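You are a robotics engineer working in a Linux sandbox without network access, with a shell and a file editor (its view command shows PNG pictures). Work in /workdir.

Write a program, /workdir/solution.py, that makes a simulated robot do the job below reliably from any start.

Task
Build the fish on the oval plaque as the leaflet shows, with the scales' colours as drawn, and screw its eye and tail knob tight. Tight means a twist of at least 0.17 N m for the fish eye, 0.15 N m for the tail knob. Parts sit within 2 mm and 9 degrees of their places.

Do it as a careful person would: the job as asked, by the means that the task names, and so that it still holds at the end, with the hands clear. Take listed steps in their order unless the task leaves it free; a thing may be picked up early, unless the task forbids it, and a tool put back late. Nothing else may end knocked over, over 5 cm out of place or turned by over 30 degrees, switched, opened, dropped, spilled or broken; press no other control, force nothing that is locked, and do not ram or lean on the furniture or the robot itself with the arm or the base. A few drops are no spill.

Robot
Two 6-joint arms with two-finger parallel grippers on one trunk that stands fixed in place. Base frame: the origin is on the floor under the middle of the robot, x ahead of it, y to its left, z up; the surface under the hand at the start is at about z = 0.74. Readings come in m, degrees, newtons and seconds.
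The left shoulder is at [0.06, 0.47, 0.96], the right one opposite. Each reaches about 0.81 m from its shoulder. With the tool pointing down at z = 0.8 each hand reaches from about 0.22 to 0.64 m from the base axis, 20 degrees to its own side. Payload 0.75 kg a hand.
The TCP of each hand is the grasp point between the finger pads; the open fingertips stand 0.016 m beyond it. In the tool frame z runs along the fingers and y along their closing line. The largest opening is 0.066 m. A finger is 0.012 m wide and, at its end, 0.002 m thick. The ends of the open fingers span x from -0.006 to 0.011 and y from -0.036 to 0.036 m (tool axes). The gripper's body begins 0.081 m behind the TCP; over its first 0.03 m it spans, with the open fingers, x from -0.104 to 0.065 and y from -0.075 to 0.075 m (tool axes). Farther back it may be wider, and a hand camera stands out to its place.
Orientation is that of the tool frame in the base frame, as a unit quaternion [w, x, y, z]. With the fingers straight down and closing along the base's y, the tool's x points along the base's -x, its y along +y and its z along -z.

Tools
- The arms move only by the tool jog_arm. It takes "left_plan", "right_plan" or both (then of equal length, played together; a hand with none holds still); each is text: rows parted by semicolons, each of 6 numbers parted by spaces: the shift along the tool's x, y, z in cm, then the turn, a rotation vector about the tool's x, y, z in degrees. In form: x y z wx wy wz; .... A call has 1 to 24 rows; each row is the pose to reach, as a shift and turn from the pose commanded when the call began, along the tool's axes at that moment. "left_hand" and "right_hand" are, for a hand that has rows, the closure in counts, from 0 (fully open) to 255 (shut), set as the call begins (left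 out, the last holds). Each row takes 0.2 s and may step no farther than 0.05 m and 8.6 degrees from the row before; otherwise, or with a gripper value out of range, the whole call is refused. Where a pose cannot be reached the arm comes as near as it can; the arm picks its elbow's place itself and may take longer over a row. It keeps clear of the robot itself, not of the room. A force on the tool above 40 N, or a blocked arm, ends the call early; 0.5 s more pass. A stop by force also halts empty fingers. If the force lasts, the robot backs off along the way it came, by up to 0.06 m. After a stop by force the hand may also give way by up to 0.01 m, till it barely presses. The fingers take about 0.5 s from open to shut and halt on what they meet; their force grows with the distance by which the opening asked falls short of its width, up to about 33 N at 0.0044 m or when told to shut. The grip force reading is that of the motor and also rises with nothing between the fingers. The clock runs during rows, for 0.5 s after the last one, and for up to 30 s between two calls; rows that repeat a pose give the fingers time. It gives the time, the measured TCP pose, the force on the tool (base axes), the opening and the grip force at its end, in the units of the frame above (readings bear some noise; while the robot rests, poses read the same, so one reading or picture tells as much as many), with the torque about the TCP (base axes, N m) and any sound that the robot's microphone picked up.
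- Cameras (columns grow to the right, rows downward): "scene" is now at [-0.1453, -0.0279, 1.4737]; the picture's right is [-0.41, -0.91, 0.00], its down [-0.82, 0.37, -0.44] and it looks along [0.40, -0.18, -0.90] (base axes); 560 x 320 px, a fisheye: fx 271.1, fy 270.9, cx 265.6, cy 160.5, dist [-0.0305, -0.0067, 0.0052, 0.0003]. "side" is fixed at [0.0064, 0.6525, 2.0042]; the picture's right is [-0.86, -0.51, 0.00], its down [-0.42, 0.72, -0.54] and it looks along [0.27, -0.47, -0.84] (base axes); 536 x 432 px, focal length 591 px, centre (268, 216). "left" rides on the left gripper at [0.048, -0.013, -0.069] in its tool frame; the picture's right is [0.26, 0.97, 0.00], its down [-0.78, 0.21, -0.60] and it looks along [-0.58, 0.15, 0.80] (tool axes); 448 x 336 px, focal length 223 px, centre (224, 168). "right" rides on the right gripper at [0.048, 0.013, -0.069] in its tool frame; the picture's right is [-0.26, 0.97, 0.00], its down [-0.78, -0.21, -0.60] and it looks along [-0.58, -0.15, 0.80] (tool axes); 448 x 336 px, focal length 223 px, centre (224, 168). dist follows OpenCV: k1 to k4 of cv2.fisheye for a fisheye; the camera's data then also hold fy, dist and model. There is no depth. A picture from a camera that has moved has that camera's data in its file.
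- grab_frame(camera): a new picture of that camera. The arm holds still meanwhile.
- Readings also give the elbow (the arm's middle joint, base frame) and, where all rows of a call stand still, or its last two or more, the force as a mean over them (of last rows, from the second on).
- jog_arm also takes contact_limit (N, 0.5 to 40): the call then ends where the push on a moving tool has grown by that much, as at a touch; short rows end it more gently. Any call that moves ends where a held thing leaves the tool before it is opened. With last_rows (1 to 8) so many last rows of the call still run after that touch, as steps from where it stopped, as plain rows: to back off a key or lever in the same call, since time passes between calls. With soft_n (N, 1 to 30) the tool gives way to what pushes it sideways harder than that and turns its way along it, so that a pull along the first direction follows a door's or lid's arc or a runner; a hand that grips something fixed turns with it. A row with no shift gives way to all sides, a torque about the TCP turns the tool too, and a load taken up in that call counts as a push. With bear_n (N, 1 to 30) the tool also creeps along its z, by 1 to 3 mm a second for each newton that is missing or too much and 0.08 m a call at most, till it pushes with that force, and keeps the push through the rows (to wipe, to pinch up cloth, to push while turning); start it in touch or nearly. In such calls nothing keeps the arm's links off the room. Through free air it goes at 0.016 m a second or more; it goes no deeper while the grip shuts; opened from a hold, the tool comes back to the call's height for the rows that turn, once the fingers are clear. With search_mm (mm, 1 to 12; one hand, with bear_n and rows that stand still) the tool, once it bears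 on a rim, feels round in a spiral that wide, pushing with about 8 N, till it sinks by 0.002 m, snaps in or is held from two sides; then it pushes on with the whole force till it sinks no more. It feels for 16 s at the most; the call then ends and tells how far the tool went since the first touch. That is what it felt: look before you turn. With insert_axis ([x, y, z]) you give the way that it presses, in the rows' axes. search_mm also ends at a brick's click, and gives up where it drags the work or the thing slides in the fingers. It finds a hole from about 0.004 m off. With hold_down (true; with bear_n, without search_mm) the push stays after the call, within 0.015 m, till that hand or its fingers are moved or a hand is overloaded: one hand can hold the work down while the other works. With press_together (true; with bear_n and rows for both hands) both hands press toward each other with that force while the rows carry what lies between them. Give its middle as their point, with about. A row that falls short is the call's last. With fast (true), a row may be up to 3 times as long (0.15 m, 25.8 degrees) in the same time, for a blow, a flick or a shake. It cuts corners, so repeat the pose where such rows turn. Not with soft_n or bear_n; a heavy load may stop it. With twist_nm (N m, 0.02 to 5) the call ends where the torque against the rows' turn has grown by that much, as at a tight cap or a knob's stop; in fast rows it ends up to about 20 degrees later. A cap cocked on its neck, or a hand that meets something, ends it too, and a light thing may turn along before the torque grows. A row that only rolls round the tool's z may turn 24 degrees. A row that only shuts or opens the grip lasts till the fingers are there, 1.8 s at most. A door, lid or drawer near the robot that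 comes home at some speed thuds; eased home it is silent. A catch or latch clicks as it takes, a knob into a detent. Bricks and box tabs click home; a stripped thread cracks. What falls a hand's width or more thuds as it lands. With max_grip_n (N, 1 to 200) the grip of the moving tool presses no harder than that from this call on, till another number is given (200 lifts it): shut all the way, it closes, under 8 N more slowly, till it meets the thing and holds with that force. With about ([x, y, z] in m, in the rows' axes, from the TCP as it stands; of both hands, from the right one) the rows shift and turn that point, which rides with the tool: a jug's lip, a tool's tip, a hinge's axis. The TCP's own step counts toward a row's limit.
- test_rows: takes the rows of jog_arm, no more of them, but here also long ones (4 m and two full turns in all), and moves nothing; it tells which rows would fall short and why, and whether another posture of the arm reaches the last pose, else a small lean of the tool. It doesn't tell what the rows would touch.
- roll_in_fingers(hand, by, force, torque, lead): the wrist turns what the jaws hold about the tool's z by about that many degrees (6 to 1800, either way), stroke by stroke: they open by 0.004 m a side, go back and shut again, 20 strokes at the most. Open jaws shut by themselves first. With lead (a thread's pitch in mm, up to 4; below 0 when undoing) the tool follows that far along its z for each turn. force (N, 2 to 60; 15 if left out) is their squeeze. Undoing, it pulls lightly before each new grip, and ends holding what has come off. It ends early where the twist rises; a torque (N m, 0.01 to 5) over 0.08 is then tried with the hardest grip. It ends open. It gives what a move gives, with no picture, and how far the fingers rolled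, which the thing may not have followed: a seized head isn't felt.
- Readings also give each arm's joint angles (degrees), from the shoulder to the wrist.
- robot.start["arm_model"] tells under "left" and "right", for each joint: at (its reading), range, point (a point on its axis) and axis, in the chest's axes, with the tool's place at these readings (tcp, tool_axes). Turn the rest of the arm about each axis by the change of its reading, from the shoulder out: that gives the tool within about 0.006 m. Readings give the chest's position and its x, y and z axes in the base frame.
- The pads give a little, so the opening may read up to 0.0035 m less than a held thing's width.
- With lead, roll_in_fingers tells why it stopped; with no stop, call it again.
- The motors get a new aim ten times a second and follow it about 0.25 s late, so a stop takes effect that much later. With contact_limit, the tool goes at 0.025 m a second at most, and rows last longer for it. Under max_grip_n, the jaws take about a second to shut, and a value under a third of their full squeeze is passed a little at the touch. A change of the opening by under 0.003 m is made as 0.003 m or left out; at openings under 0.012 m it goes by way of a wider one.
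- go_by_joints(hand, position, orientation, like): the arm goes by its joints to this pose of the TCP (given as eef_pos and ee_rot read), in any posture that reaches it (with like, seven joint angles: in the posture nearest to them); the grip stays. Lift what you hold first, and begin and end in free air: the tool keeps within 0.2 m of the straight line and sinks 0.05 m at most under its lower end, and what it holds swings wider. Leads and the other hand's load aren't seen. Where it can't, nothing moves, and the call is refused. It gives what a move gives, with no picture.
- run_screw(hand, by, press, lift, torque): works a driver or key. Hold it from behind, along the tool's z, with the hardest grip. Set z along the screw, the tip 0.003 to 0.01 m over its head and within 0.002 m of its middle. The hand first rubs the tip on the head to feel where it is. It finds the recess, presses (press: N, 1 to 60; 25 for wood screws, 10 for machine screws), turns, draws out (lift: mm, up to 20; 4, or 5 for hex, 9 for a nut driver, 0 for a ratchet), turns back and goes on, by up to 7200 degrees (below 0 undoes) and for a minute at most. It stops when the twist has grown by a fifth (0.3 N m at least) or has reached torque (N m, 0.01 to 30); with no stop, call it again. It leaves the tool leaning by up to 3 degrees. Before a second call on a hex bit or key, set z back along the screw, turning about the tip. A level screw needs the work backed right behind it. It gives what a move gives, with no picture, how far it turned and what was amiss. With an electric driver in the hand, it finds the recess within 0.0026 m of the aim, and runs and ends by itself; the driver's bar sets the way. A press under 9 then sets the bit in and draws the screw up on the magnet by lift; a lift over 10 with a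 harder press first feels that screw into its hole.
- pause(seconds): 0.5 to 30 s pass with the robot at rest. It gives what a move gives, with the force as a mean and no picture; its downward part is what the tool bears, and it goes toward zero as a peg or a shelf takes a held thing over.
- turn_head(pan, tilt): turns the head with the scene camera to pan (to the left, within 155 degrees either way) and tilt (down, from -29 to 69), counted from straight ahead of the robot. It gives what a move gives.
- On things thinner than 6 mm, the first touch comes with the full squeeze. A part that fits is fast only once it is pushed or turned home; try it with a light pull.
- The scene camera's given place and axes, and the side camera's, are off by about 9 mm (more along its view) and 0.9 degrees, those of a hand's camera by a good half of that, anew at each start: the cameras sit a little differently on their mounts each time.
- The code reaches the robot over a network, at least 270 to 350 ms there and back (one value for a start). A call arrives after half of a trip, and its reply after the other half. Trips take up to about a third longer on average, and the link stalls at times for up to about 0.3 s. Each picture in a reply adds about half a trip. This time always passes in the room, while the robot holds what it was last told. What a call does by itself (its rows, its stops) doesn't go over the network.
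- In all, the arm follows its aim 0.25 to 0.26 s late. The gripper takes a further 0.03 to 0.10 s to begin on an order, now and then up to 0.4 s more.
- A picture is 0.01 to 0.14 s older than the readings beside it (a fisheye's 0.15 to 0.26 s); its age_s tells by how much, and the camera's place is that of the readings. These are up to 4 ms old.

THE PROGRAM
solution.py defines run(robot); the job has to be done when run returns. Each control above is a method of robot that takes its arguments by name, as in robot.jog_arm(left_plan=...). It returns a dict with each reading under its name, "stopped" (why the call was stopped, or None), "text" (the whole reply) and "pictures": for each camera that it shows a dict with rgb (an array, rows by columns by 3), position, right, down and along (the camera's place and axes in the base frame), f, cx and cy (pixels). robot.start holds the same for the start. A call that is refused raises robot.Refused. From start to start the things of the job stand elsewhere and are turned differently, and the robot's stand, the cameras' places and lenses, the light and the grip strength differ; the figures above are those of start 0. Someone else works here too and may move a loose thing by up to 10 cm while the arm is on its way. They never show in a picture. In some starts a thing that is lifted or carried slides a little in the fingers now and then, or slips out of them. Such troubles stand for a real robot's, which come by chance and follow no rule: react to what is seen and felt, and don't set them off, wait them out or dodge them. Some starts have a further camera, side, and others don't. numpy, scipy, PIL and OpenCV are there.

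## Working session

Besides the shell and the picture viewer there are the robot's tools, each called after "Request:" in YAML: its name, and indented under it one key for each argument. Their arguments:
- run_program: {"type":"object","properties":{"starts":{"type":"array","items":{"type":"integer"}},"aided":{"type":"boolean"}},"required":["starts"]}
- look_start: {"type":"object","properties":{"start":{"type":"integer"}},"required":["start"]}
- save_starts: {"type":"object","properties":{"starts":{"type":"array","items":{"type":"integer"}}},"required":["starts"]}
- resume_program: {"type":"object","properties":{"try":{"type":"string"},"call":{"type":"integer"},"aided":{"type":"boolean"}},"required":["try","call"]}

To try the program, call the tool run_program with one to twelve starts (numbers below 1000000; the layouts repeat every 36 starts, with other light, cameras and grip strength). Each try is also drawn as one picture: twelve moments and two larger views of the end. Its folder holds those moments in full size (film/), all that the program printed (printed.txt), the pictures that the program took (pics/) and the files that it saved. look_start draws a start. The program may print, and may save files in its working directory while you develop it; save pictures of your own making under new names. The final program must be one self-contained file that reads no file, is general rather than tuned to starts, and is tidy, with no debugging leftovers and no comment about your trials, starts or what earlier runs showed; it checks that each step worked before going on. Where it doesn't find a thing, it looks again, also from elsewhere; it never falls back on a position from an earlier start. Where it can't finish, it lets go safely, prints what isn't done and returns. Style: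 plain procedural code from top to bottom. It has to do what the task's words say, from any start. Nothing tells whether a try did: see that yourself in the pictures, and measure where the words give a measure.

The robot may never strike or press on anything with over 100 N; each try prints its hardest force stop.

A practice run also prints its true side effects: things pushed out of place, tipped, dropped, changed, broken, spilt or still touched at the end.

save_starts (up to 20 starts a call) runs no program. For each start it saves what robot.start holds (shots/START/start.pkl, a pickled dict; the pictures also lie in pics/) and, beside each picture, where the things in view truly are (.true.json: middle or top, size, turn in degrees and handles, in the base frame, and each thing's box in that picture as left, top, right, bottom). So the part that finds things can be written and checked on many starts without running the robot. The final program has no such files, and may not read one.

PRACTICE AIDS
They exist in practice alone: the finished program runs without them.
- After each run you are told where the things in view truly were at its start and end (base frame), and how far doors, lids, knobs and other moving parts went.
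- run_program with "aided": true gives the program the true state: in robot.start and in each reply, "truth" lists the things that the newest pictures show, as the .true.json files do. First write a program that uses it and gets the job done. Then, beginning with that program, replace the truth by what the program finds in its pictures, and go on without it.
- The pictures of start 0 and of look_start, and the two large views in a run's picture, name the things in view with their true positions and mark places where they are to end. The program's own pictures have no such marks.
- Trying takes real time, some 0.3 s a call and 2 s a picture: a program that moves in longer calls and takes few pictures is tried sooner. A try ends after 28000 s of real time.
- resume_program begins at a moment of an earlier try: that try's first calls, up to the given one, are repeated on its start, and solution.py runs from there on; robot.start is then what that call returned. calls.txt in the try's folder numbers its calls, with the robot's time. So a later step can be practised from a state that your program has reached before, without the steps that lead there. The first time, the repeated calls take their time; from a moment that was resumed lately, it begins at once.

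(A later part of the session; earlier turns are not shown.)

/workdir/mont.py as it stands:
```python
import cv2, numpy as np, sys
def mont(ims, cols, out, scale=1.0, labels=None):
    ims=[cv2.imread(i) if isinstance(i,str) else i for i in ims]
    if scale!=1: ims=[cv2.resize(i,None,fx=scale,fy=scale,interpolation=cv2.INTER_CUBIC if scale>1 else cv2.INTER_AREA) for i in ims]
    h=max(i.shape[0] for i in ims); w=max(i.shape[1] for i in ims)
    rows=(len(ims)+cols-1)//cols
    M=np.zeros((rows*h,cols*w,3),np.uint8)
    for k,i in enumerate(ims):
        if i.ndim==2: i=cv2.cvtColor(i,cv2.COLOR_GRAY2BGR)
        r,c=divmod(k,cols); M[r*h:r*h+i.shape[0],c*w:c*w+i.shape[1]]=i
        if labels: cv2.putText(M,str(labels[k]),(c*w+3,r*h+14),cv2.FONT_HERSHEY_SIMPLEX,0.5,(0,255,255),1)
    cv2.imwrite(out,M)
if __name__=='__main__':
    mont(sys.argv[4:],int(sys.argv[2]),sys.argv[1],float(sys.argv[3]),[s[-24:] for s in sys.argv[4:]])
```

View /workdir/v/a.png

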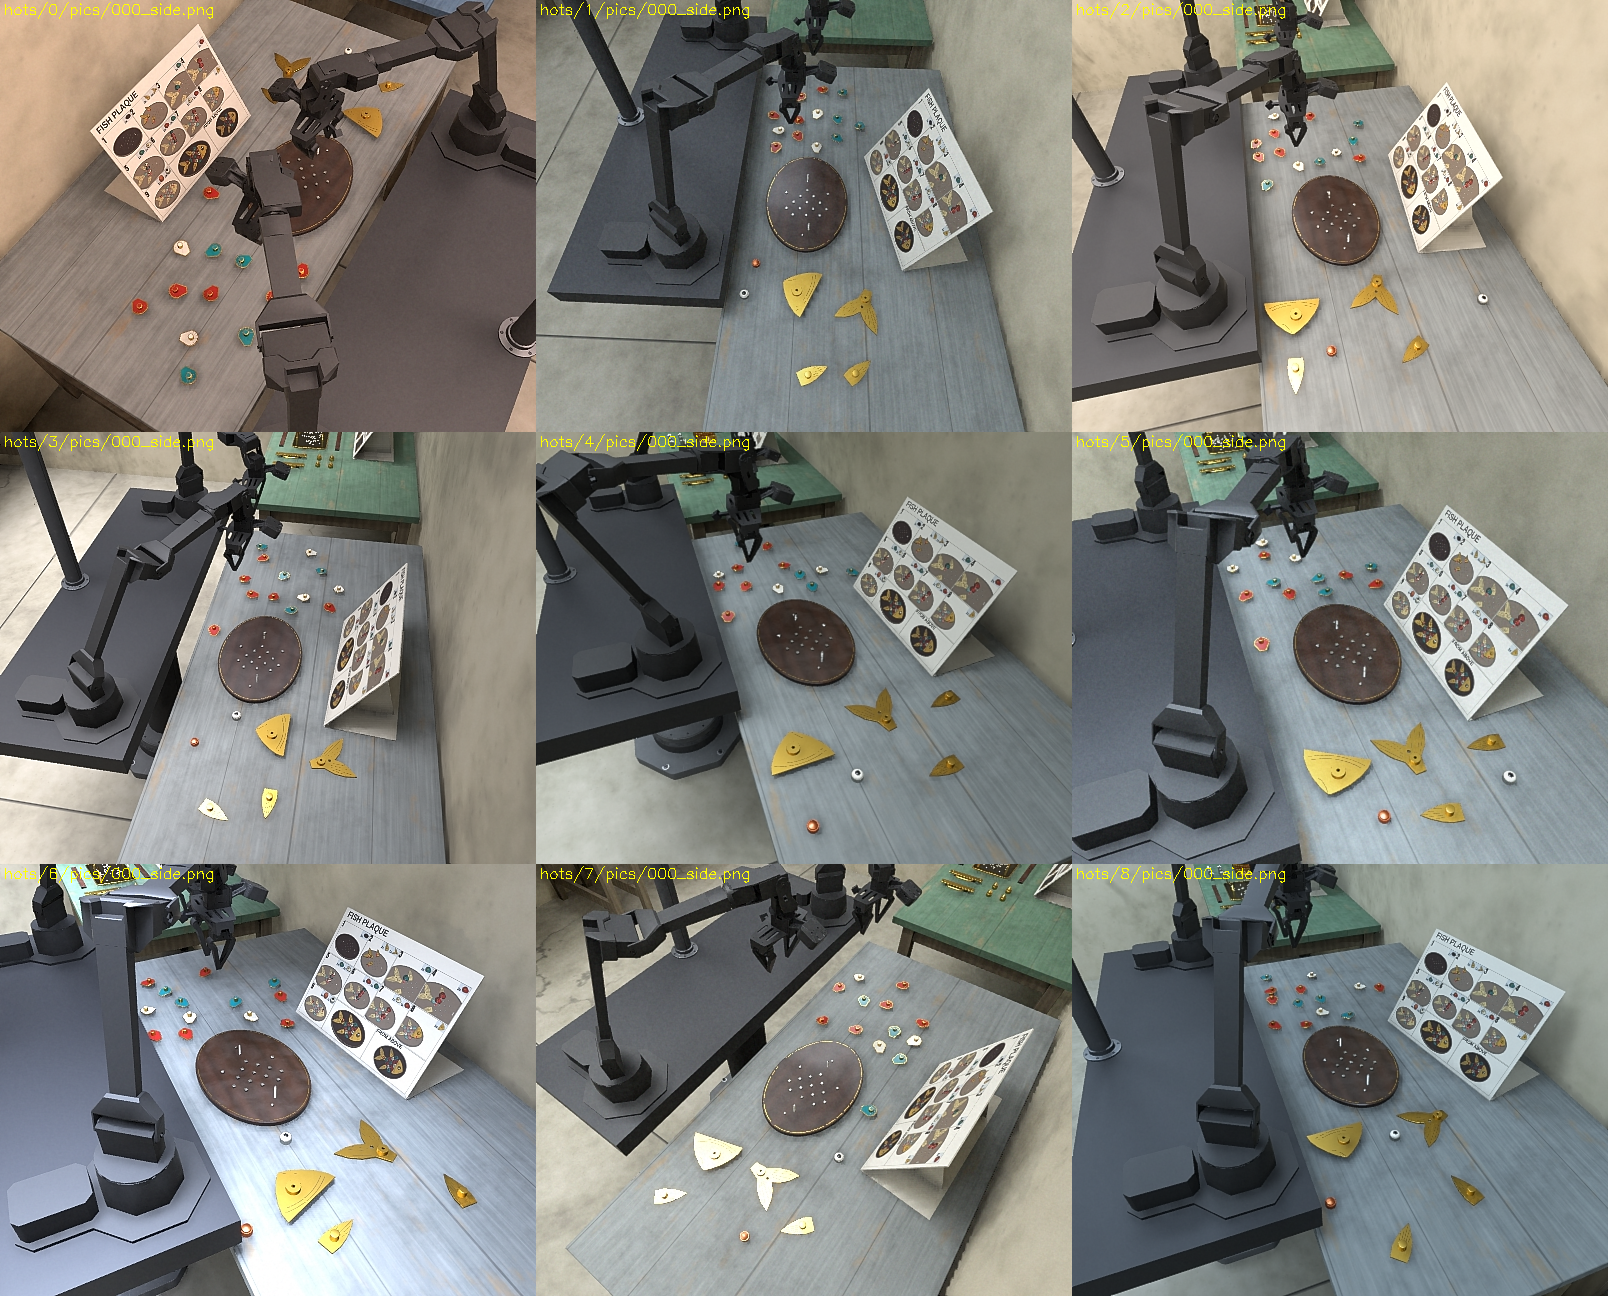

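View /workdir/v/b.png

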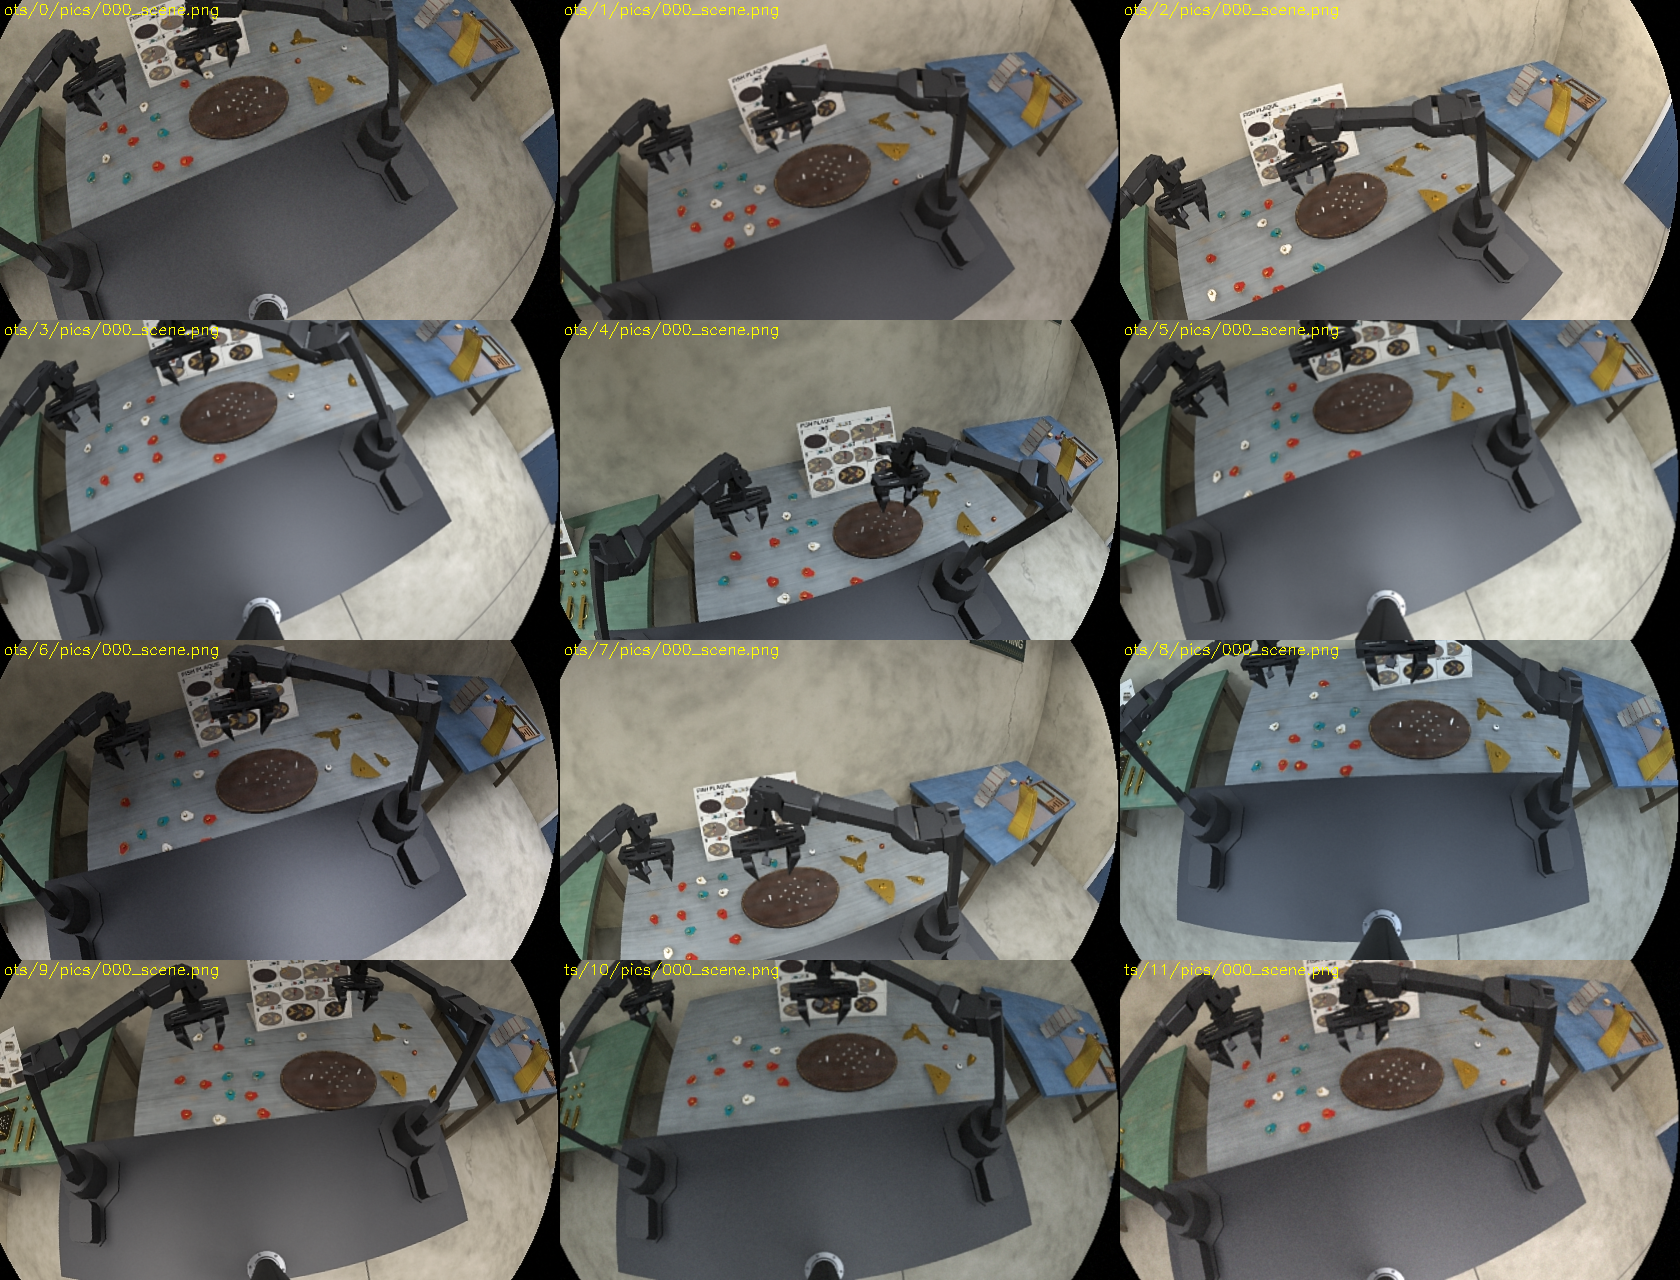

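View /workdir/v/c.png

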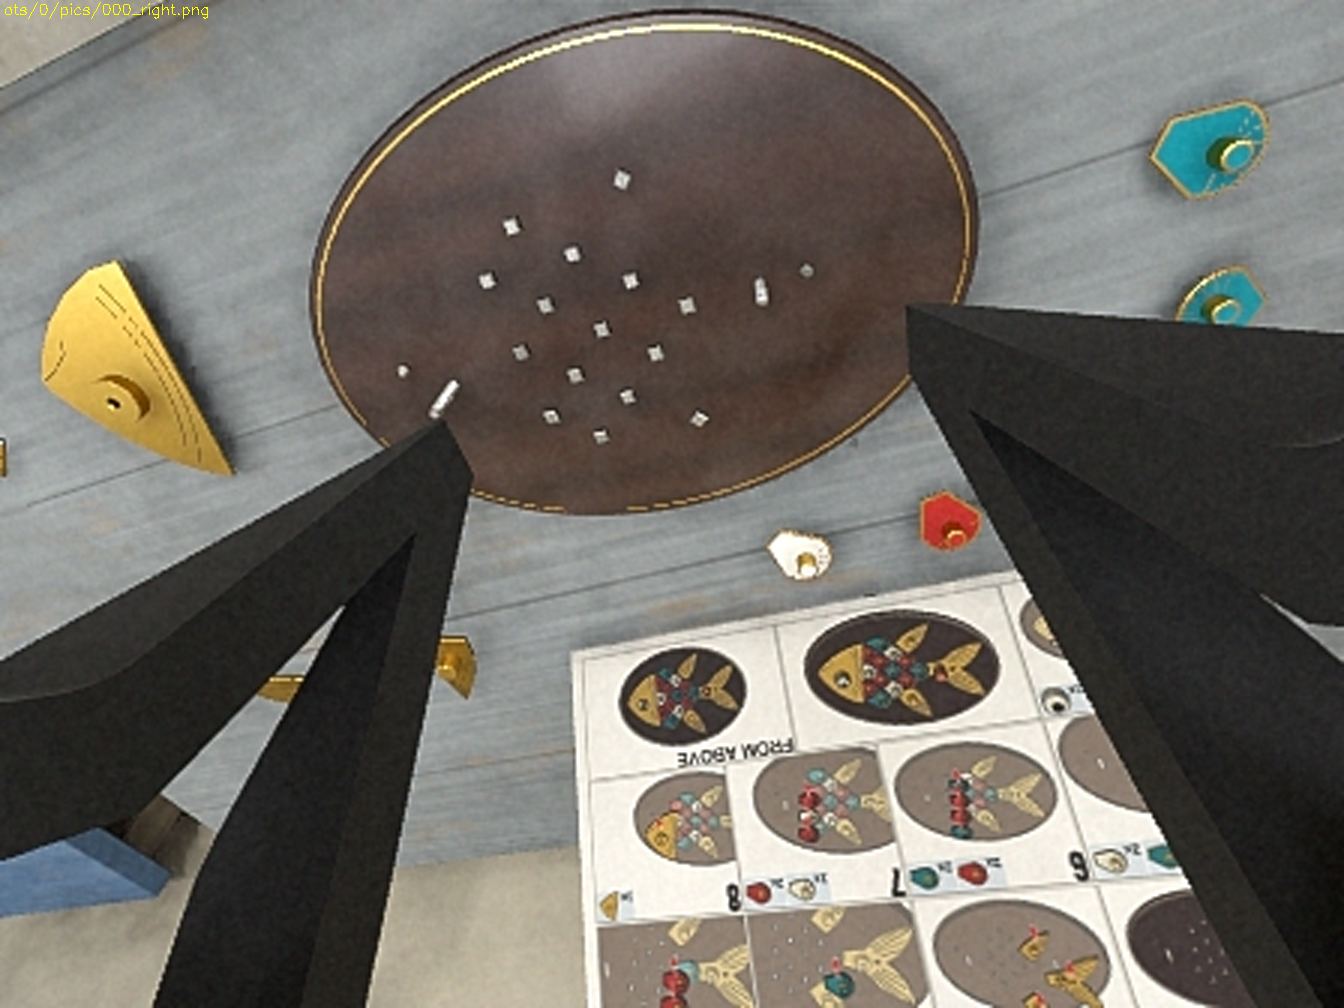

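```bash
cd /workdir; cat > stats.py <<'E'
import json,pickle,numpy as np,collections
for s in range(36):
    t=json.load(open(f'shots/{s}/pics/000_scene.true.json'))['things']
    d=pickle.load(open(f'shots/{s}/start.pkl','rb'))
    c=collections.Counter(x['name'] for x in t)
    p=[x for x in t if 'plaque' in x['name']][0]
    sc=np.array([x['centre'] for x in t if 'scale' in x['name']])
    print(s,p['centre'],p['yaw'],p['size'],p['foot_top_z'],{k.replace('fish ','').replace(' scale',''):v for k,v in c.items() if 'plaque' not in k},sc.min(0)[:2],sc.max(0)[:2],d['pictures']['left']['f'],d['pictures']['right']['f'],d['pictures']['scene']['rgb'].shape, d['chest position'],d['head pan, tilt'])
E
python3 stats.py; python3 - <<'E'
import json
S=set()
for s in range(36):
    for x in json.load(open(f'/workdir/shots/{s}/pics/000_scene.true.json'))['things']:
        S.add((x['name'],tuple(x['size']),tuple(x.keys())))
for x in sorted(S): print(x)
E
```

```text
0 [0.405, -0.175, 0.764] -92.0 [0.35, 0.249, 0.048] [0.74, 0.788] {'tail': 1, 'fin': 2, 'teal': 4, 'red': 5, 'white': 3} [ 0.3   -0.124] [0.593 0.398] 223.3 223.3 (320, 560, 3) [0.0, -0.0, 0.9599] [-24.3, 63.9]
1 [0.375, -0.248, 0.764] -90.0 [0.35, 0.249, 0.048] [0.74, 0.788] {'tail': 1, 'fin': 2, 'teal': 4, 'red': 5, 'white': 3} [ 0.242 -0.024] [0.55  0.272] 223.3 223.3 (320, 560, 3) [-0.0, -0.0002, 0.96] [-23.3, 50.6]
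2 [0.417, -0.209, 0.764] -87.0 [0.35, 0.249, 0.048] [0.74, 0.788] {'tail': 1, 'fin': 2, 'teal': 4, 'red': 5, 'white': 3} [ 0.212 -0.035] [0.599 0.343] 223.3 223.3 (320, 560, 3) [-0.0001, 0.0001, 0.9599] [-31.8, 44.2]
3 [0.425, -0.148, 0.764] -90.0 [0.35, 0.249, 0.048] [0.74, 0.788] {'tail': 1, 'fin': 2, 'teal': 4, 'red': 5, 'white': 3} [0.307 0.073] [0.637 0.41 ] 223.3 223.3 (320, 560, 3) [0.0002, -0.0001, 0.9601] [-23.8, 66.8]
4 [0.394, -0.403, 0.764] -90.0 [0.35, 0.249, 0.048] [0.74, 0.788] {'tail': 1, 'fin': 2, 'teal': 4, 'red': 5, 'white': 3} [ 0.223 -0.181] [0.651 0.168] 223.3 223.3 (320, 560, 3) [0.0, 0.0, 0.96] [-19.8, 42.0]
5 [0.418, -0.151, 0.764] -92.0 [0.35, 0.249, 0.048] [0.74, 0.788] {'tail': 1, 'fin': 2, 'teal': 4, 'red': 5, 'white': 3} [0.221 0.073] [0.617 0.414] 223.3 223.3 (320, 560, 3) [-0.0001, 0.0001, 0.96] [-21.6, 68.8]
6 [0.375, -0.198, 0.764] -90.0 [0.35, 0.249, 0.048] [0.74, 0.788] {'tail': 1, 'fin': 2, 'teal': 4, 'red': 5, 'white': 3} [0.21  0.018] [0.605 0.317] 223.3 223.3 (320, 560, 3) [0.0001, 0.0, 0.9601] [-18.3, 57.9]
7 [0.425, -0.148, 0.764] -90.0 [0.35, 0.249, 0.048] [0.74, 0.788] {'tail': 1, 'fin': 2, 'teal': 4, 'red': 5, 'white': 3} [ 0.267 -0.13 ] [0.594 0.368] 223.3 223.3 (320, 560, 3) [-0.0001, 0.0, 0.9599] [-21.3, 34.1]
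8 [0.398, -0.157, 0.764] -89.0 [0.35, 0.249, 0.048] [0.74, 0.788] {'tail': 1, 'fin': 2, 'teal': 4, 'red': 5, 'white': 3} [0.244 0.065] [0.641 0.398] 223.3 223.3 (320, 560, 3) [-0.0, 0.0001, 0.9599] [-3.0, 67.4]
9 [0.345, -0.306, 0.764] -92.0 [0.35, 0.249, 0.048] [0.74, 0.788] {'tail': 1, 'fin': 2, 'teal': 4, 'red': 5, 'white': 3} [ 0.24  -0.252] [0.612 0.209] 223.3 223.3 (320, 560, 3) [0.0001, -0.0001, 0.9599] [-8.4, 64.2]
10 [0.422, -0.157, 0.764] -89.0 [0.35, 0.249, 0.048] [0.74, 0.788] {'tail': 1, 'fin': 2, 'teal': 4, 'red': 5, 'white': 3} [0.279 0.052] [0.598 0.403] 223.3 223.3 (320, 560, 3) [-0.0001, -0.0001, 0.9599] [-7.5, 63.4]
11 [0.38, -0.209, 0.764] -96.0 [0.35, 0.249, 0.048] [0.74, 0.788] {'tail': 1, 'fin': 2, 'teal': 4, 'red': 5, 'white': 3} [ 0.282 -0.241] [0.695 0.3  ] 223.3 223.3 (320, 560, 3) [-0.0001, -0.0001, 0.9599] [-17.3, 62.9]
12 [0.356, -0.102, 0.764] -90.0 [0.35, 0.249, 0.048] [0.74, 0.788] {'tail': 1, 'fin': 2, 'teal': 4, 'red': 5, 'white': 3} [ 0.225 -0.173] [0.621 0.381] 223.3 223.3 (320, 560, 3) [0.0, -0.0001, 0.9598] [-23.2, 44.3]
13 [0.388, -0.27, 0.764] -86.0 [0.35, 0.249, 0.048] [0.74, 0.788] {'tail': 1, 'fin': 2, 'teal': 4, 'red': 5, 'white': 3} [ 0.211 -0.037] [0.52  0.267] 223.3 223.3 (320, 560, 3) [-0.0, -0.0001, 0.96] [-31.8, 68.8]
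14 [0.333, -0.124, 0.764] -90.0 [0.35, 0.249, 0.048] [0.74, 0.788] {'tail': 1, 'fin': 2, 'teal': 4, 'red': 5, 'white': 3} [ 0.226 -0.051] [0.58  0.373] 223.3 223.3 (320, 560, 3) [0.0, -0.0, 0.96] [3.0, 52.7]
15 [0.388, -0.159, 0.764] -96.0 [0.35, 0.249, 0.048] [0.74, 0.788] {'tail': 1, 'fin': 2, 'teal': 4, 'red': 5, 'white': 3} [ 0.277 -0.178] [0.664 0.347] 223.3 223.3 (320, 560, 3) [-0.0001, -0.0001, 0.9601] [-23.8, 68.8]
16 [0.375, -0.298, 0.764] -90.0 [0.35, 0.249, 0.048] [0.74, 0.788] {'tail': 1, 'fin': 2, 'teal': 4, 'red': 5, 'white': 3} [ 0.239 -0.336] [0.555 0.233] 223.3 223.3 (320, 560, 3) [0.0, -0.0001, 0.9598] [-31.7, 66.7]
17 [0.418, -0.235, 0.764] -90.0 [0.35, 0.249, 0.048] [0.74, 0.788] {'tail': 1, 'fin': 2, 'teal': 4, 'red': 5, 'white': 3} [ 0.293 -0.127] [0.609 0.312] 223.3 223.3 (320, 560, 3) [-0.0001, 0.0001, 0.9598] [3.3, 51.9]
18 [0.362, -0.295, 0.764] -89.0 [0.35, 0.249, 0.048] [0.74, 0.788] {'tail': 1, 'fin': 2, 'teal': 4, 'red': 5, 'white': 3} [ 0.231 -0.074] [0.549 0.223] 223.3 223.3 (320, 560, 3) [0.0, -0.0, 0.96] [-32.5, 60.4]
19 [0.366, -0.332, 0.764] -89.0 [0.35, 0.249, 0.048] [0.74, 0.788] {'tail': 1, 'fin': 2, 'teal': 4, 'red': 5, 'white': 3} [ 0.222 -0.161] [0.577 0.156] 223.3 223.3 (320, 560, 3) [0.0001, 0.0, 0.96] [1.8, 63.9]
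20 [0.421, -0.119, 0.764] -88.0 [0.35, 0.249, 0.048] [0.74, 0.788] {'tail': 1, 'fin': 2, 'teal': 4, 'red': 5, 'white': 3} [0.279 0.012] [0.648 0.413] 223.3 223.3 (320, 560, 3) [0.0001, 0.0, 0.96] [-7.0, 39.4]
21 [0.375, -0.298, 0.764] -90.0 [0.35, 0.249, 0.048] [0.74, 0.788] {'tail': 1, 'fin': 2, 'teal': 4, 'red': 5, 'white': 3} [ 0.209 -0.152] [0.603 0.18 ] 223.3 223.3 (320, 560, 3) [0.0001, -0.0001, 0.9598] [-17.3, 68.8]
22 [0.375, -0.098, 0.764] -90.0 [0.35, 0.249, 0.048] [0.74, 0.788] {'tail': 1, 'fin': 2, 'teal': 4, 'red': 5, 'white': 3} [ 0.256 -0.013] [0.596 0.443] 223.3 223.3 (320, 560, 3) [0.0, -0.0, 0.96] [-6.0, 56.5]
23 [0.395, -0.254, 0.764] -82.0 [0.35, 0.249, 0.048] [0.74, 0.788] {'tail': 1, 'fin': 2, 'teal': 4, 'red': 5, 'white': 3} [ 0.281 -0.078] [0.609 0.287] 223.3 223.3 (320, 560, 3) [0.0, -0.0002, 0.96] [-8.5, 57.9]
24 [0.342, -0.361, 0.764] -92.0 [0.35, 0.249, 0.048] [0.74, 0.788] {'tail': 1, 'fin': 2, 'teal': 4, 'red': 5, 'white': 3} [ 0.266 -0.398] [0.602 0.169] 223.3 223.3 (320, 560, 3) [0.0, -0.0001, 0.9601] [0.7, 39.0]
25 [0.375, -0.148, 0.764] -90.0 [0.35, 0.249, 0.048] [0.74, 0.788] {'tail': 1, 'fin': 2, 'teal': 4, 'red': 5, 'white': 3} [0.208 0.085] [0.516 0.429] 223.3 223.3 (320, 560, 3) [-0.0001, 0.0001, 0.96] [-14.1, 66.0]
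26 [0.375, -0.298, 0.764] -90.0 [0.35, 0.249, 0.048] [0.74, 0.788] {'tail': 1, 'fin': 2, 'teal': 4, 'red': 5, 'white': 3} [ 0.213 -0.084] [0.592 0.25 ] 223.3 223.3 (320, 560, 3) [0.0001, 0.0001, 0.96] [-21.1, 46.1]
27 [0.375, -0.198, 0.764] -90.0 [0.35, 0.249, 0.048] [0.74, 0.788] {'tail': 1, 'fin': 2, 'teal': 4, 'red': 5, 'white': 3} [0.25  0.023] [0.54 0.37] 223.3 223.3 (320, 560, 3) [-0.0001, 0.0, 0.9601] [5.3, 54.0]
28 [0.331, -0.251, 0.764] -90.0 [0.35, 0.249, 0.048] [0.74, 0.788] {'tail': 1, 'fin': 2, 'teal': 4, 'red': 5, 'white': 3} [ 0.218 -0.035] [0.602 0.301] 223.3 223.3 (320, 560, 3) [0.0001, -0.0, 0.96] [-15.5, 55.8]
29 [0.375, -0.198, 0.764] -90.0 [0.35, 0.249, 0.048] [0.74, 0.788] {'tail': 1, 'fin': 2, 'teal': 4, 'red': 5, 'white': 3} [ 0.215 -0.074] [0.62  0.313] 223.3 223.3 (320, 560, 3) [0.0, -0.0, 0.9601] [-27.5, 39.4]
30 [0.375, -0.198, 0.764] -90.0 [0.35, 0.249, 0.048] [0.74, 0.788] {'tail': 1, 'fin': 2, 'teal': 4, 'red': 5, 'white': 3} [0.218 0.026] [0.575 0.295] 223.3 223.3 (320, 560, 3) [0.0, -0.0, 0.96] [5.7, 34.5]
31 [0.338, -0.121, 0.764] -90.0 [0.35, 0.249, 0.048] [0.74, 0.788] {'tail': 1, 'fin': 2, 'teal': 4, 'red': 5, 'white': 3} [ 0.232 -0.066] [0.554 0.403] 223.3 223.3 (320, 560, 3) [-0.0001, 0.0002, 0.9601] [-8.6, 68.8]
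32 [0.375, -0.248, 0.764] -90.0 [0.35, 0.249, 0.048] [0.74, 0.788] {'tail': 1, 'fin': 2, 'teal': 4, 'red': 5, 'white': 3} [ 0.253 -0.186] [0.604 0.256] 223.3 223.3 (320, 560, 3) [-0.0, -0.0001, 0.9599] [-18.3, 45.3]
33 [0.418, -0.217, 0.764] -89.0 [0.35, 0.249, 0.048] [0.74, 0.788] {'tail': 1, 'fin': 2, 'teal': 4, 'red': 5, 'white': 3} [0.223 0.007] [0.582 0.327] 223.3 223.3 (320, 560, 3) [-0.0002, 0.0, 0.9598] [-20.5, 35.5]
34 [0.425, -0.148, 0.764] -90.0 [0.35, 0.249, 0.048] [0.74, 0.788] {'tail': 1, 'fin': 2, 'teal': 4, 'red': 5, 'white': 3} [0.317 0.019] [0.642 0.374] 223.3 223.3 (320, 560, 3) [0.0001, 0.0, 0.96] [-0.5, 49.9]
35 [0.425, -0.248, 0.764] -90.0 [0.35, 0.249, 0.048] [0.74, 0.788] {'tail': 1, 'fin': 2, 'teal': 4, 'red': 5, 'white': 3} [ 0.266 -0.029] [0.623 0.264] 223.3 223.3 (320, 560, 3) [-0.0001, -0.0002, 0.96] [-16.3, 68.5]
('fish fin', (0.076, 0.036, 0.018), ('name', 'centre', 'size', 'yaw', 'tilt', 'foot_top_z'))
('fish fin', (0.076, 0.036, 0.018), ('name', 'centre', 'size', 'yaw', 'tilt', 'foot_top_z', 'box'))
('fish tail', (0.104, 0.116, 0.016), ('name', 'centre', 'size', 'yaw', 'tilt', 'foot_top_z'))
('fish tail', (0.104, 0.116, 0.016), ('name', 'centre', 'size', 'yaw', 'tilt', 'foot_top_z', 'box'))
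('oval plaque', (0.35, 0.249, 0.048), ('name', 'centre', 'size', 'yaw', 'tilt', 'foot_top_z', 'box'))
('red fish scale', (0.043, 0.039, 0.021), ('name', 'centre', 'size', 'yaw', 'tilt', 'foot_top_z'))
('red fish scale', (0.043, 0.039, 0.021), ('name', 'centre', 'size', 'yaw', 'tilt', 'foot_top_z', 'box'))
('teal fish scale', (0.043, 0.039, 0.021), ('name', 'centre', 'size', 'yaw', 'tilt', 'foot_top_z'))
('teal fish scale', (0.043, 0.039, 0.021), ('name', 'centre', 'size', 'yaw', 'tilt', 'foot_top_z', 'box'))
('white fish scale', (0.043, 0.039, 0.021), ('name', 'centre', 'size', 'yaw', 'tilt', 'foot_top_z'))
('white fish scale', (0.043, 0.039, 0.021), ('name', 'centre', 'size', 'yaw', 'tilt', 'foot_top_z', 'box'))
```

Request:
look_start:
  start: 5

```text
time: 0.0
left_eef_pos: [0.3396, 0.243, 1.0435]
left_ee_rot: [-0.006, 0.001, 1.0, 0.004]
left_wrist_force: [-0.3, 0.3, 0.3]
left_ft_torque: [0.01, -0.01, 0.03]
left_width: 0.066
left_gripper_force: 0.0
left_joint angles: [39.0, 0.7, 0.0, 92.3, 0.1, 87.8, 38.9]
left_elbow: [0.109, 0.43, 1.2589]
right_eef_pos: [0.346, -0.0622, 1.0026]
right_ee_rot: [-0.005, -0.004, 1.0, -0.007]
right_wrist_force: [0.1, 0.0, -0.5]
right_ft_torque: [0.03, 0.02, -0.01]
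right_width: 0.066
right_gripper_force: 0.0
right_joint angles: [54.9, 30.1, 0.0, 57.5, 0.1, 93.4, 54.5]
right_elbow: [0.1759, -0.305, 1.19]
chest position: [-0.0001, 0.0001, 0.96]
chest axes: [[1.0, 0.0, 0.0], [0.0, 1.0, 0.0], [0.0, 0.0, 1.0]]
head pan, tilt: [-21.6, 68.8]
pictures: runs/003_start5/pics/000_scene.png, runs/003_start5/pics/000_right.png, runs/003_start5/pics/000_left.png, runs/003_start5/pics/000_side.png
```

```bash
cd /workdir; cat > solution.py <<'E'
import numpy as np, pickle, time, os, sys
from scipy.spatial.transform import Rotation as Rot
LOG=[]
def quat(R):
    q=Rot.from_matrix(R).as_quat(); return [float(q[3]),float(q[0]),float(q[1]),float(q[2])]
def tool(yaw,pitch=0):
    # yaw: heading of -x tool; pitch: tilt of fingers toward heading
    R0=np.diag([-1.,1,-1])
    return Rot.from_euler('z',yaw,degrees=True).as_matrix()@Rot.from_euler('y',-pitch,degrees=True).as_matrix()@R0
def run(robot):
    def call(name,**k):
        t=time.time()
        try:
            r=getattr(robot,name)(**k)
        except robot.Refused as e:
            print('REFUSED',name,k,e); return None
        print('----',name,k,'real',round(time.time()-t,2),list(r.get('pictures',{}).keys()),list(r.keys()))
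        print(r['text'])
        LOG.append((name,k,dict(r)))
        return r
    call('go_by_joints',hand='right',position=[0.50,-0.2,0.97],orientation=quat(tool(10,20)))
    call('grab_frame',camera='right')
    call('jog_arm',right_plan='0 0 1 0 0 0')
    call('test_rows',right_plan='0 0 1 0 0 0; -30 0 0 0 0 0')
    call('go_by_joints',hand='right',position=[0.58,-0.2,0.97],orientation=quat(tool(10,20)))
    call('grab_frame',camera='right')
    call('turn_head',pan=-10,tilt=40)
    call('grab_frame',camera='scene')
    call('go_by_joints',hand='right',position=[0.36,-0.175,0.86],orientation=quat(tool(0,0)))
    call('grab_frame',camera='right')
    call('pause',seconds=1)
    call('jog_arm',right_plan='0 0 0 0 0 0',right_hand=255)
    call('grab_frame',camera='right')
    call('jog_arm',right_plan='0 0 2 0 0 0; 0 0 4 0 0 0; 0 0 6 0 0 0',right_hand=128)
    call('grab_frame',camera='right')
    call('jog_arm',right_plan='0 0 -2 0 0 0; 0 0 -4 0 0 0; 0 0 -6 0 0 0',right_hand=0)
    pickle.dump([(n,k,{a:b for a,b in r.items() if a!='pictures'}) for n,k,r in LOG],open('log.pkl','wb'))
E
```

```text
(no output)
```

Request:
run_program:
  starts: [0]
  aided: true

```text
start 0: the program ran to its end; ended at 17 s after 16 calls; force stops 0; side effects: none; picture: runs/004_start0/film.png
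truly, at the start (base frame, m): oval plaque middle [0.405, -0.175, 0.764], turned -92.0 degrees; fish tail middle [0.645, -0.545, 0.748], turned 109.0 degrees; fish fin middle [0.64, -0.416, 0.749], turned -16.0 degrees; fish fin middle [0.342, -0.626, 0.749], turned -139.0 degrees; teal fish scale middle [0.307, 0.259, 0.75], turned 129.0 degrees; red fish scale middle [0.505, 0.243, 0.75], turned -140.0 degrees; red fish scale middle [0.56, 0.321, 0.75], turned -23.0 degrees; white fish scale middle [0.593, -0.124, 0.75], turned -141.0 degrees; teal fish scale middle [0.492, 0.111, 0.75], turned 59.0 degrees; white fish scale middle [0.563, 0.144, 0.75], turned 166.0 degrees; teal fish scale middle [0.37, 0.398, 0.75], turned -22.0 degrees; red fish scale middle [0.3, 0.142, 0.75], turned -115.0 degrees; red fish scale middle [0.434, 0.209, 0.75], turned -85.0 degrees; teal fish scale middle [0.414, 0.097, 0.75], turned -119.0 degrees; red fish scale middle [0.592, -0.03, 0.75], turned -164.0 degrees; white fish scale middle [0.417, 0.327, 0.75], turned 22.0 degrees
truly, at the end (base frame, m): oval plaque middle [0.405, -0.175, 0.764], turned -92.0 degrees; fish tail middle [0.645, -0.545, 0.748], turned 109.0 degrees; fish fin middle [0.64, -0.416, 0.749], turned -16.0 degrees; fish fin middle [0.342, -0.626, 0.749], turned -139.0 degrees; teal fish scale middle [0.307, 0.259, 0.75], turned 129.0 degrees; red fish scale middle [0.505, 0.243, 0.75], turned -140.0 degrees; red fish scale middle [0.56, 0.321, 0.75], turned -23.0 degrees; white fish scale middle [0.593, -0.124, 0.75], turned -141.0 degrees; teal fish scale middle [0.492, 0.111, 0.75], turned 59.0 degrees; white fish scale middle [0.563, 0.144, 0.75], turned 166.0 degrees; teal fish scale middle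 [0.37, 0.398, 0.75], turned -22.0 degrees; red fish scale middle [0.3, 0.142, 0.75], turned -115.0 degrees; red fish scale middle [0.434, 0.209, 0.75], turned -85.0 degrees; teal fish scale middle [0.414, 0.097, 0.75], turned -119.0 degrees; red fish scale middle [0.592, -0.03, 0.75], turned -164.0 degrees; white fish scale middle [0.417, 0.327, 0.75], turned 22.0 degrees
s', 'right_ee_rot', 'right_wrist_force', 'right_ft_torque', 'right_width', 'right_gripper_force', 'right_joint angles', 'right_elbow', "right joints allow a turn about the tool's z of", 'chest position', 'chest axes', 'head pan, tilt', 'truth', 'pictures']
time: 14.7
left_eef_pos: [0.3176, 0.1547, 1.0601]
left_ee_rot: [-0.005, 0.002, 1.0, 0.007]
left_wrist_force: [1.2, -1.0, 0.4]
left_ft_torque: [0.01, 0.04, 0.01]
left_width: 0.0659
left_gripper_force: 0.1
left_joint angles: [50.8, 10.0, 0.0, 77.2, 0.0, 93.8, 50.5]
left_elbow: [0.13, 0.384, 1.2451]
right_eef_pos: [0.359, -0.1768, 0.7996]
right_ee_rot: [-0.002, -0.002, 1.0, -0.004]
right_wrist_force: [0.4, 1.8, 3.5]
right_ft_torque: [-0.13, 0.12, -0.01]
right_width: 0.033
right_gripper_force: 0.0
right_joint angles: [44.6, 28.2, 0.0, 102.8, -0.3, 49.5, 44.5]
right_elbow: [0.1979, -0.3341, 1.196]
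right joints allow a turn about the tool's z of: [130.0, -220.0]
chest position: [0.0, -0.0, 0.9599]
chest axes: [[1.0, 0.0, 0.0], [0.0, 1.0, 0.0], [0.0, 0.0, 1.0]]
head pan, tilt: [-10.0, 40.1]
---- grab_frame {'camera': 'right'} real 0.72 ['right'] ['stopped', 'text', 'taken', 'truth', 'pictures']
taken
---- jog_arm {'right_plan': '0 0 -2 0 0 0; 0 0 -4 0 0 0; 0 0 -6 0 0 0', 'right_hand': 0} real 0.82 [] ['stopped', 'text', 'time', 'left_eef_pos', 'left_ee_rot', 'left_wrist_force', 'left_ft_torque', 'left_width', 'left_gripper_force', 'left_joint angles', 'left_elbow', 'right_eef_pos', 'right_ee_rot', 'right_wrist_force', 'right_ft_torque', 'right_width', 'right_gripper_force', 'right_joint angles', 'right_elbow', "right joints allow a turn about the tool's z of", 'chest position', 'chest axes', 'head pan, tilt', 'truth', 'pictures']
time: 16.6
left_eef_pos: [0.3176, 0.1548, 1.0601]
left_ee_rot: [-0.005, 0.002, 1.0, 0.007]
left_wrist_force: [1.5, -0.3, 0.1]
left_ft_torque: [0.01, 0.05, -0.04]
left_width: 0.0659
left_gripper_force: 0.1
left_joint angles: [50.8, 10.0, 0.0, 77.2, 0.0, 93.8, 50.5]
left_elbow: [0.13, 0.384, 1.2451]
right_eef_pos: [0.3556, -0.1799, 0.8446]
right_ee_rot: [-0.014, -0.003, 1.0, -0.014]
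right_wrist_force: [-0.5, 0.3, -5.9]
right_ft_torque: [0.04, -0.19, 0.05]
right_width: 0.0659
right_gripper_force: 0.2
right_joint angles: [44.5, 23.3, 0.0, 100.6, 0.0, 58.4, 44.2]
right_elbow: [0.184, -0.348, 1.212]
right joints allow a turn about the tool's z of: [130.0, -220.0]
chest position: [0.0, -0.0, 0.9599]
chest axes: [[1.0, 0.0, 0.0], [0.0, 1.0, 0.0], [0.0, 0.0, 1.0]]
head pan, tilt: [-10.0, 40.1]
```

```bash
cd /workdir; ls -R runs/004_start0; cat runs/004_start0/calls.txt; grep -v -e ^left -e ^chest -e ^head runs/004_start0/printed.txt | cut -c1-260; python3 mont.py v/a.png 2 2 runs/004_start0/pics/*right.png
```

```text
runs/004_start0:
calls.txt
film
film.png
log.pkl
pics
printed.txt
solution.py

runs/004_start0/film:
00_0s.png
01_0s.png
02_5s.png
03_5s.png
04_5s.png
05_7s.png
06_7s.png
07_13s.png
08_13s.png
09_13s.png
10_17s.png
11_17s.png

runs/004_start0/pics:
000_left.json
000_left.png
000_right.json
000_right.png
000_scene.json
000_scene.png
000_side.json
000_side.png
002_right.json
002_right.png
006_right.json
006_right.png
009_scene.json
009_scene.png
011_right.json
011_right.png
015_right.json
015_right.png
017_right.json
017_right.png
1 1.5 s go_by_joints
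2 1.8 s grab_frame
3 3.0 s jog_arm
4 3.3 s test_rows
5 4.8 s go_by_joints
6 5.1 s grab_frame
7 6.8 s turn_head
8 7.1 s grab_frame
9 9.1 s go_by_joints
10 9.4 s grab_frame
11 11.4 s pause
12 12.8 s jog_arm
13 13.1 s grab_frame
14 14.7 s jog_arm
15 15.0 s grab_frame
16 16.6 s jog_arm
---- go_by_joints {'hand': 'right', 'position': [0.5, -0.2, 0.97], 'orientation': [0.17298739392508947, -0.08583165117743129, 0.981060262190407, 0.01513443590133862]} real 0.78 [] ['stopped', 'text', 'time', 'left_eef_pos', 'left_ee_rot', 'left_wrist_force', '
time: 1.5
right_eef_pos: [0.4988, -0.2004, 0.9662]
right_ee_rot: [0.167, -0.081, 0.983, 0.015]
right_wrist_force: [2.5, 0.2, 3.2]
right_ft_torque: [-0.01, 0.2, -0.05]
right_width: 0.0659
right_gripper_force: 0.1
right_joint angles: [34.7, 20.7, 0.0, 81.8, -9.2, 60.3, 28.5]
right_elbow: [0.193, -0.378, 1.2201]
---- grab_frame {'camera': 'right'} real 0.85 ['right'] ['stopped', 'text', 'taken', 'truth', 'pictures']
taken
---- jog_arm {'right_plan': '0 0 1 0 0 0'} real 0.87 [] ['stopped', 'text', 'time', 'left_eef_pos', 'left_ee_rot', 'left_wrist_force', 'left_ft_torque', 'left_width', 'left_gripper_force', 'left_joint angles', 'left_elbow', 'right_eef_pos', 'right_ee_rot', 'ri
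time: 3.0
right_eef_pos: [0.5011, -0.1984, 0.9581]
right_ee_rot: [0.166, -0.082, 0.983, 0.015]
right_wrist_force: [-0.1, 1.1, 3.6]
right_ft_torque: [-0.03, 0.25, -0.06]
right_width: 0.0659
right_gripper_force: 0.1
right_joint angles: [34.7, 21.7, 0.0, 81.9, -9.2, 59.2, 28.5]
right_elbow: [0.197, -0.3758, 1.2171]
right joints allow a turn about the tool's z of: [140.0, -200.0]
---- test_rows {'right_plan': '0 0 1 0 0 0; -30 0 0 0 0 0'} real 0.39 [] ['stopped', 'text', 'right hand would fall short', 'truth', 'pictures']
right hand would fall short: row 2 (row 2: the arm is stretched; short by 0.18 m and 0.0 degrees; no clear posture reaches the last pose from here)
---- go_by_joints {'hand': 'right', 'position': [0.58, -0.2, 0.97], 'orientation': [0.17298739392508947, -0.08583165117743129, 0.981060262190407, 0.01513443590133862]} real 1.15 [] ['stopped', 'text', 'time', 'left_eef_pos', 'left_ee_rot', 'left_wrist_force', 
time: 4.8
right_eef_pos: [0.577, -0.202, 0.9603]
right_ee_rot: [0.164, -0.083, 0.983, 0.011]
right_wrist_force: [-11.3, -7.3, -2.8]
right_ft_torque: [0.05, -0.21, 0.03]
right_width: 0.0659
right_gripper_force: 0.0
right_joint angles: [29.7, 35.4, 0.0, 58.5, -7.1, 68.5, 21.6]
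right_elbow: [0.2531, -0.3601, 1.17]
---- grab_frame {'camera': 'right'} real 0.82 ['right'] ['stopped', 'text', 'taken', 'truth', 'pictures']
taken
---- turn_head {'pan': -10, 'tilt': 40} real 1.53 [] ['stopped', 'text', 'time', 'left_eef_pos', 'left_ee_rot', 'left_wrist_force', 'left_ft_torque', 'left_width', 'left_gripper_force', 'left_joint angles', 'left_elbow', 'right_eef_pos', 'right_ee_rot', 'right
time: 6.8
right_eef_pos: [0.5773, -0.2017, 0.9605]
right_ee_rot: [0.164, -0.083, 0.983, 0.011]
right_wrist_force: [-10.2, -5.9, -2.6]
right_ft_torque: [0.06, -0.22, 0.03]
right_width: 0.0659
right_gripper_force: 0.0
right_joint angles: [29.7, 35.5, 0.0, 58.3, -7.1, 68.6, 21.6]
right_elbow: [0.2531, -0.3601, 1.17]
---- grab_frame {'camera': 'scene'} real 1.88 ['scene'] ['stopped', 'text', 'taken', 'truth', 'pictures']
taken
---- go_by_joints {'hand': 'right', 'position': [0.36, -0.175, 0.86], 'orientation': [0.0, 0.0, 1.0, 0.0]} real 1.18 [] ['stopped', 'text', 'time', 'left_eef_pos', 'left_ee_rot', 'left_wrist_force', 'left_ft_torque', 'left_width', 'left_gripper_force', 'left_j
time: 9.1
right_eef_pos: [0.3583, -0.1779, 0.8478]
right_ee_rot: [-0.01, -0.001, 1.0, -0.013]
right_wrist_force: [7.1, 6.4, -2.6]
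right_ft_torque: [-0.22, 0.14, 0.03]
right_width: 0.0659
right_gripper_force: 0.0
right_joint angles: [44.5, 23.3, 0.0, 100.1, -0.3, 58.6, 44.5]
right_elbow: [0.1831, -0.3482, 1.212]
---- grab_frame {'camera': 'right'} real 0.66 ['right'] ['stopped', 'text', 'taken', 'truth', 'pictures']
taken
---- pause {'seconds': 1} real 0.88 [] ['stopped', 'text', 'time', 'left_eef_pos', 'left_ee_rot', 'left_wrist_force', 'left_mean force', 'left_ft_torque', 'left_width', 'left_gripper_force', 'left_joint angles', 'left_elbow', 'right_eef_pos', 'right_ee_rot', '
time: 11.4
right_eef_pos: [0.3579, -0.1782, 0.8477]
right_ee_rot: [-0.01, -0.001, 1.0, -0.013]
right_wrist_force: [6.9, 6.4, -2.4]
right_mean force: [7.13, 6.78, -2.65]
right_ft_torque: [-0.18, 0.18, 0.02]
right_width: 0.0659
right_gripper_force: 0.0
right_joint angles: [44.5, 23.2, 0.0, 100.2, -0.3, 58.5, 44.5]
right_elbow: [0.1829, -0.3489, 1.2122]
---- jog_arm {'right_plan': '0 0 0 0 0 0', 'right_hand': 255} real 0.88 [] ['stopped', 'text', 'time', 'left_eef_pos', 'left_ee_rot', 'left_wrist_force', 'left_mean force', 'left_ft_torque', 'left_width', 'left_gripper_force', 'left_joint angles', 'left_elbow'
time: 12.8
right_eef_pos: [0.3578, -0.1782, 0.8478]
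right_ee_rot: [-0.01, -0.001, 1.0, -0.013]
right_wrist_force: [4.9, 5.6, -1.8]
right_mean force: [5.64, 5.07, -2.57]
right_ft_torque: [-0.12, 0.05, 0.03]
right_width: 0.0
right_gripper_force: 25.7
right_joint angles: [44.5, 23.2, 0.0, 100.2, -0.3, 58.5, 44.5]
right_elbow: [0.1829, -0.3489, 1.2122]
right joints allow a turn about the tool's z of: [130.0, -220.0]
---- grab_frame {'camera': 'right'} real 1.3 ['right'] ['stopped', 'text', 'taken', 'truth', 'pictures']
taken
---- jog_arm {'right_plan': '0 0 2 0 0 0; 0 0 4 0 0 0; 0 0 6 0 0 0', 'right_hand': 128} real 0.77 [] ['stopped', 'text', 'time', 'left_eef_pos', 'left_ee_rot', 'left_wrist_force', 'left_ft_torque', 'left_width', 'left_gripper_force', 'left_joint angles', 'left
time: 14.7
right_eef_pos: [0.359, -0.1768, 0.7996]
right_ee_rot: [-0.002, -0.002, 1.0, -0.004]
right_wrist_force: [0.4, 1.8, 3.5]
right_ft_torque: [-0.13, 0.12, -0.01]
right_width: 0.033
right_gripper_force: 0.0
right_joint angles: [44.6, 28.2, 0.0, 102.8, -0.3, 49.5, 44.5]
right_elbow: [0.1979, -0.3341, 1.196]
right joints allow a turn about the tool's z of: [130.0, -220.0]
---- grab_frame {'camera': 'right'} real 0.72 ['right'] ['stopped', 'text', 'taken', 'truth', 'pictures']
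taken
---- jog_arm {'right_plan': '0 0 -2 0 0 0; 0 0 -4 0 0 0; 0 0 -6 0 0 0', 'right_hand': 0} real 0.82 [] ['stopped', 'text', 'time', 'left_eef_pos', 'left_ee_rot', 'left_wrist_force', 'left_ft_torque', 'left_width', 'left_gripper_force', 'left_joint angles', 'lef
time: 16.6
right_eef_pos: [0.3556, -0.1799, 0.8446]
right_ee_rot: [-0.014, -0.003, 1.0, -0.014]
right_wrist_force: [-0.5, 0.3, -5.9]
right_ft_torque: [0.04, -0.19, 0.05]
right_width: 0.0659
right_gripper_force: 0.2
right_joint angles: [44.5, 23.3, 0.0, 100.6, 0.0, 58.4, 44.2]
right_elbow: [0.184, -0.348, 1.212]
right joints allow a turn about the tool's z of: [130.0, -220.0]
```

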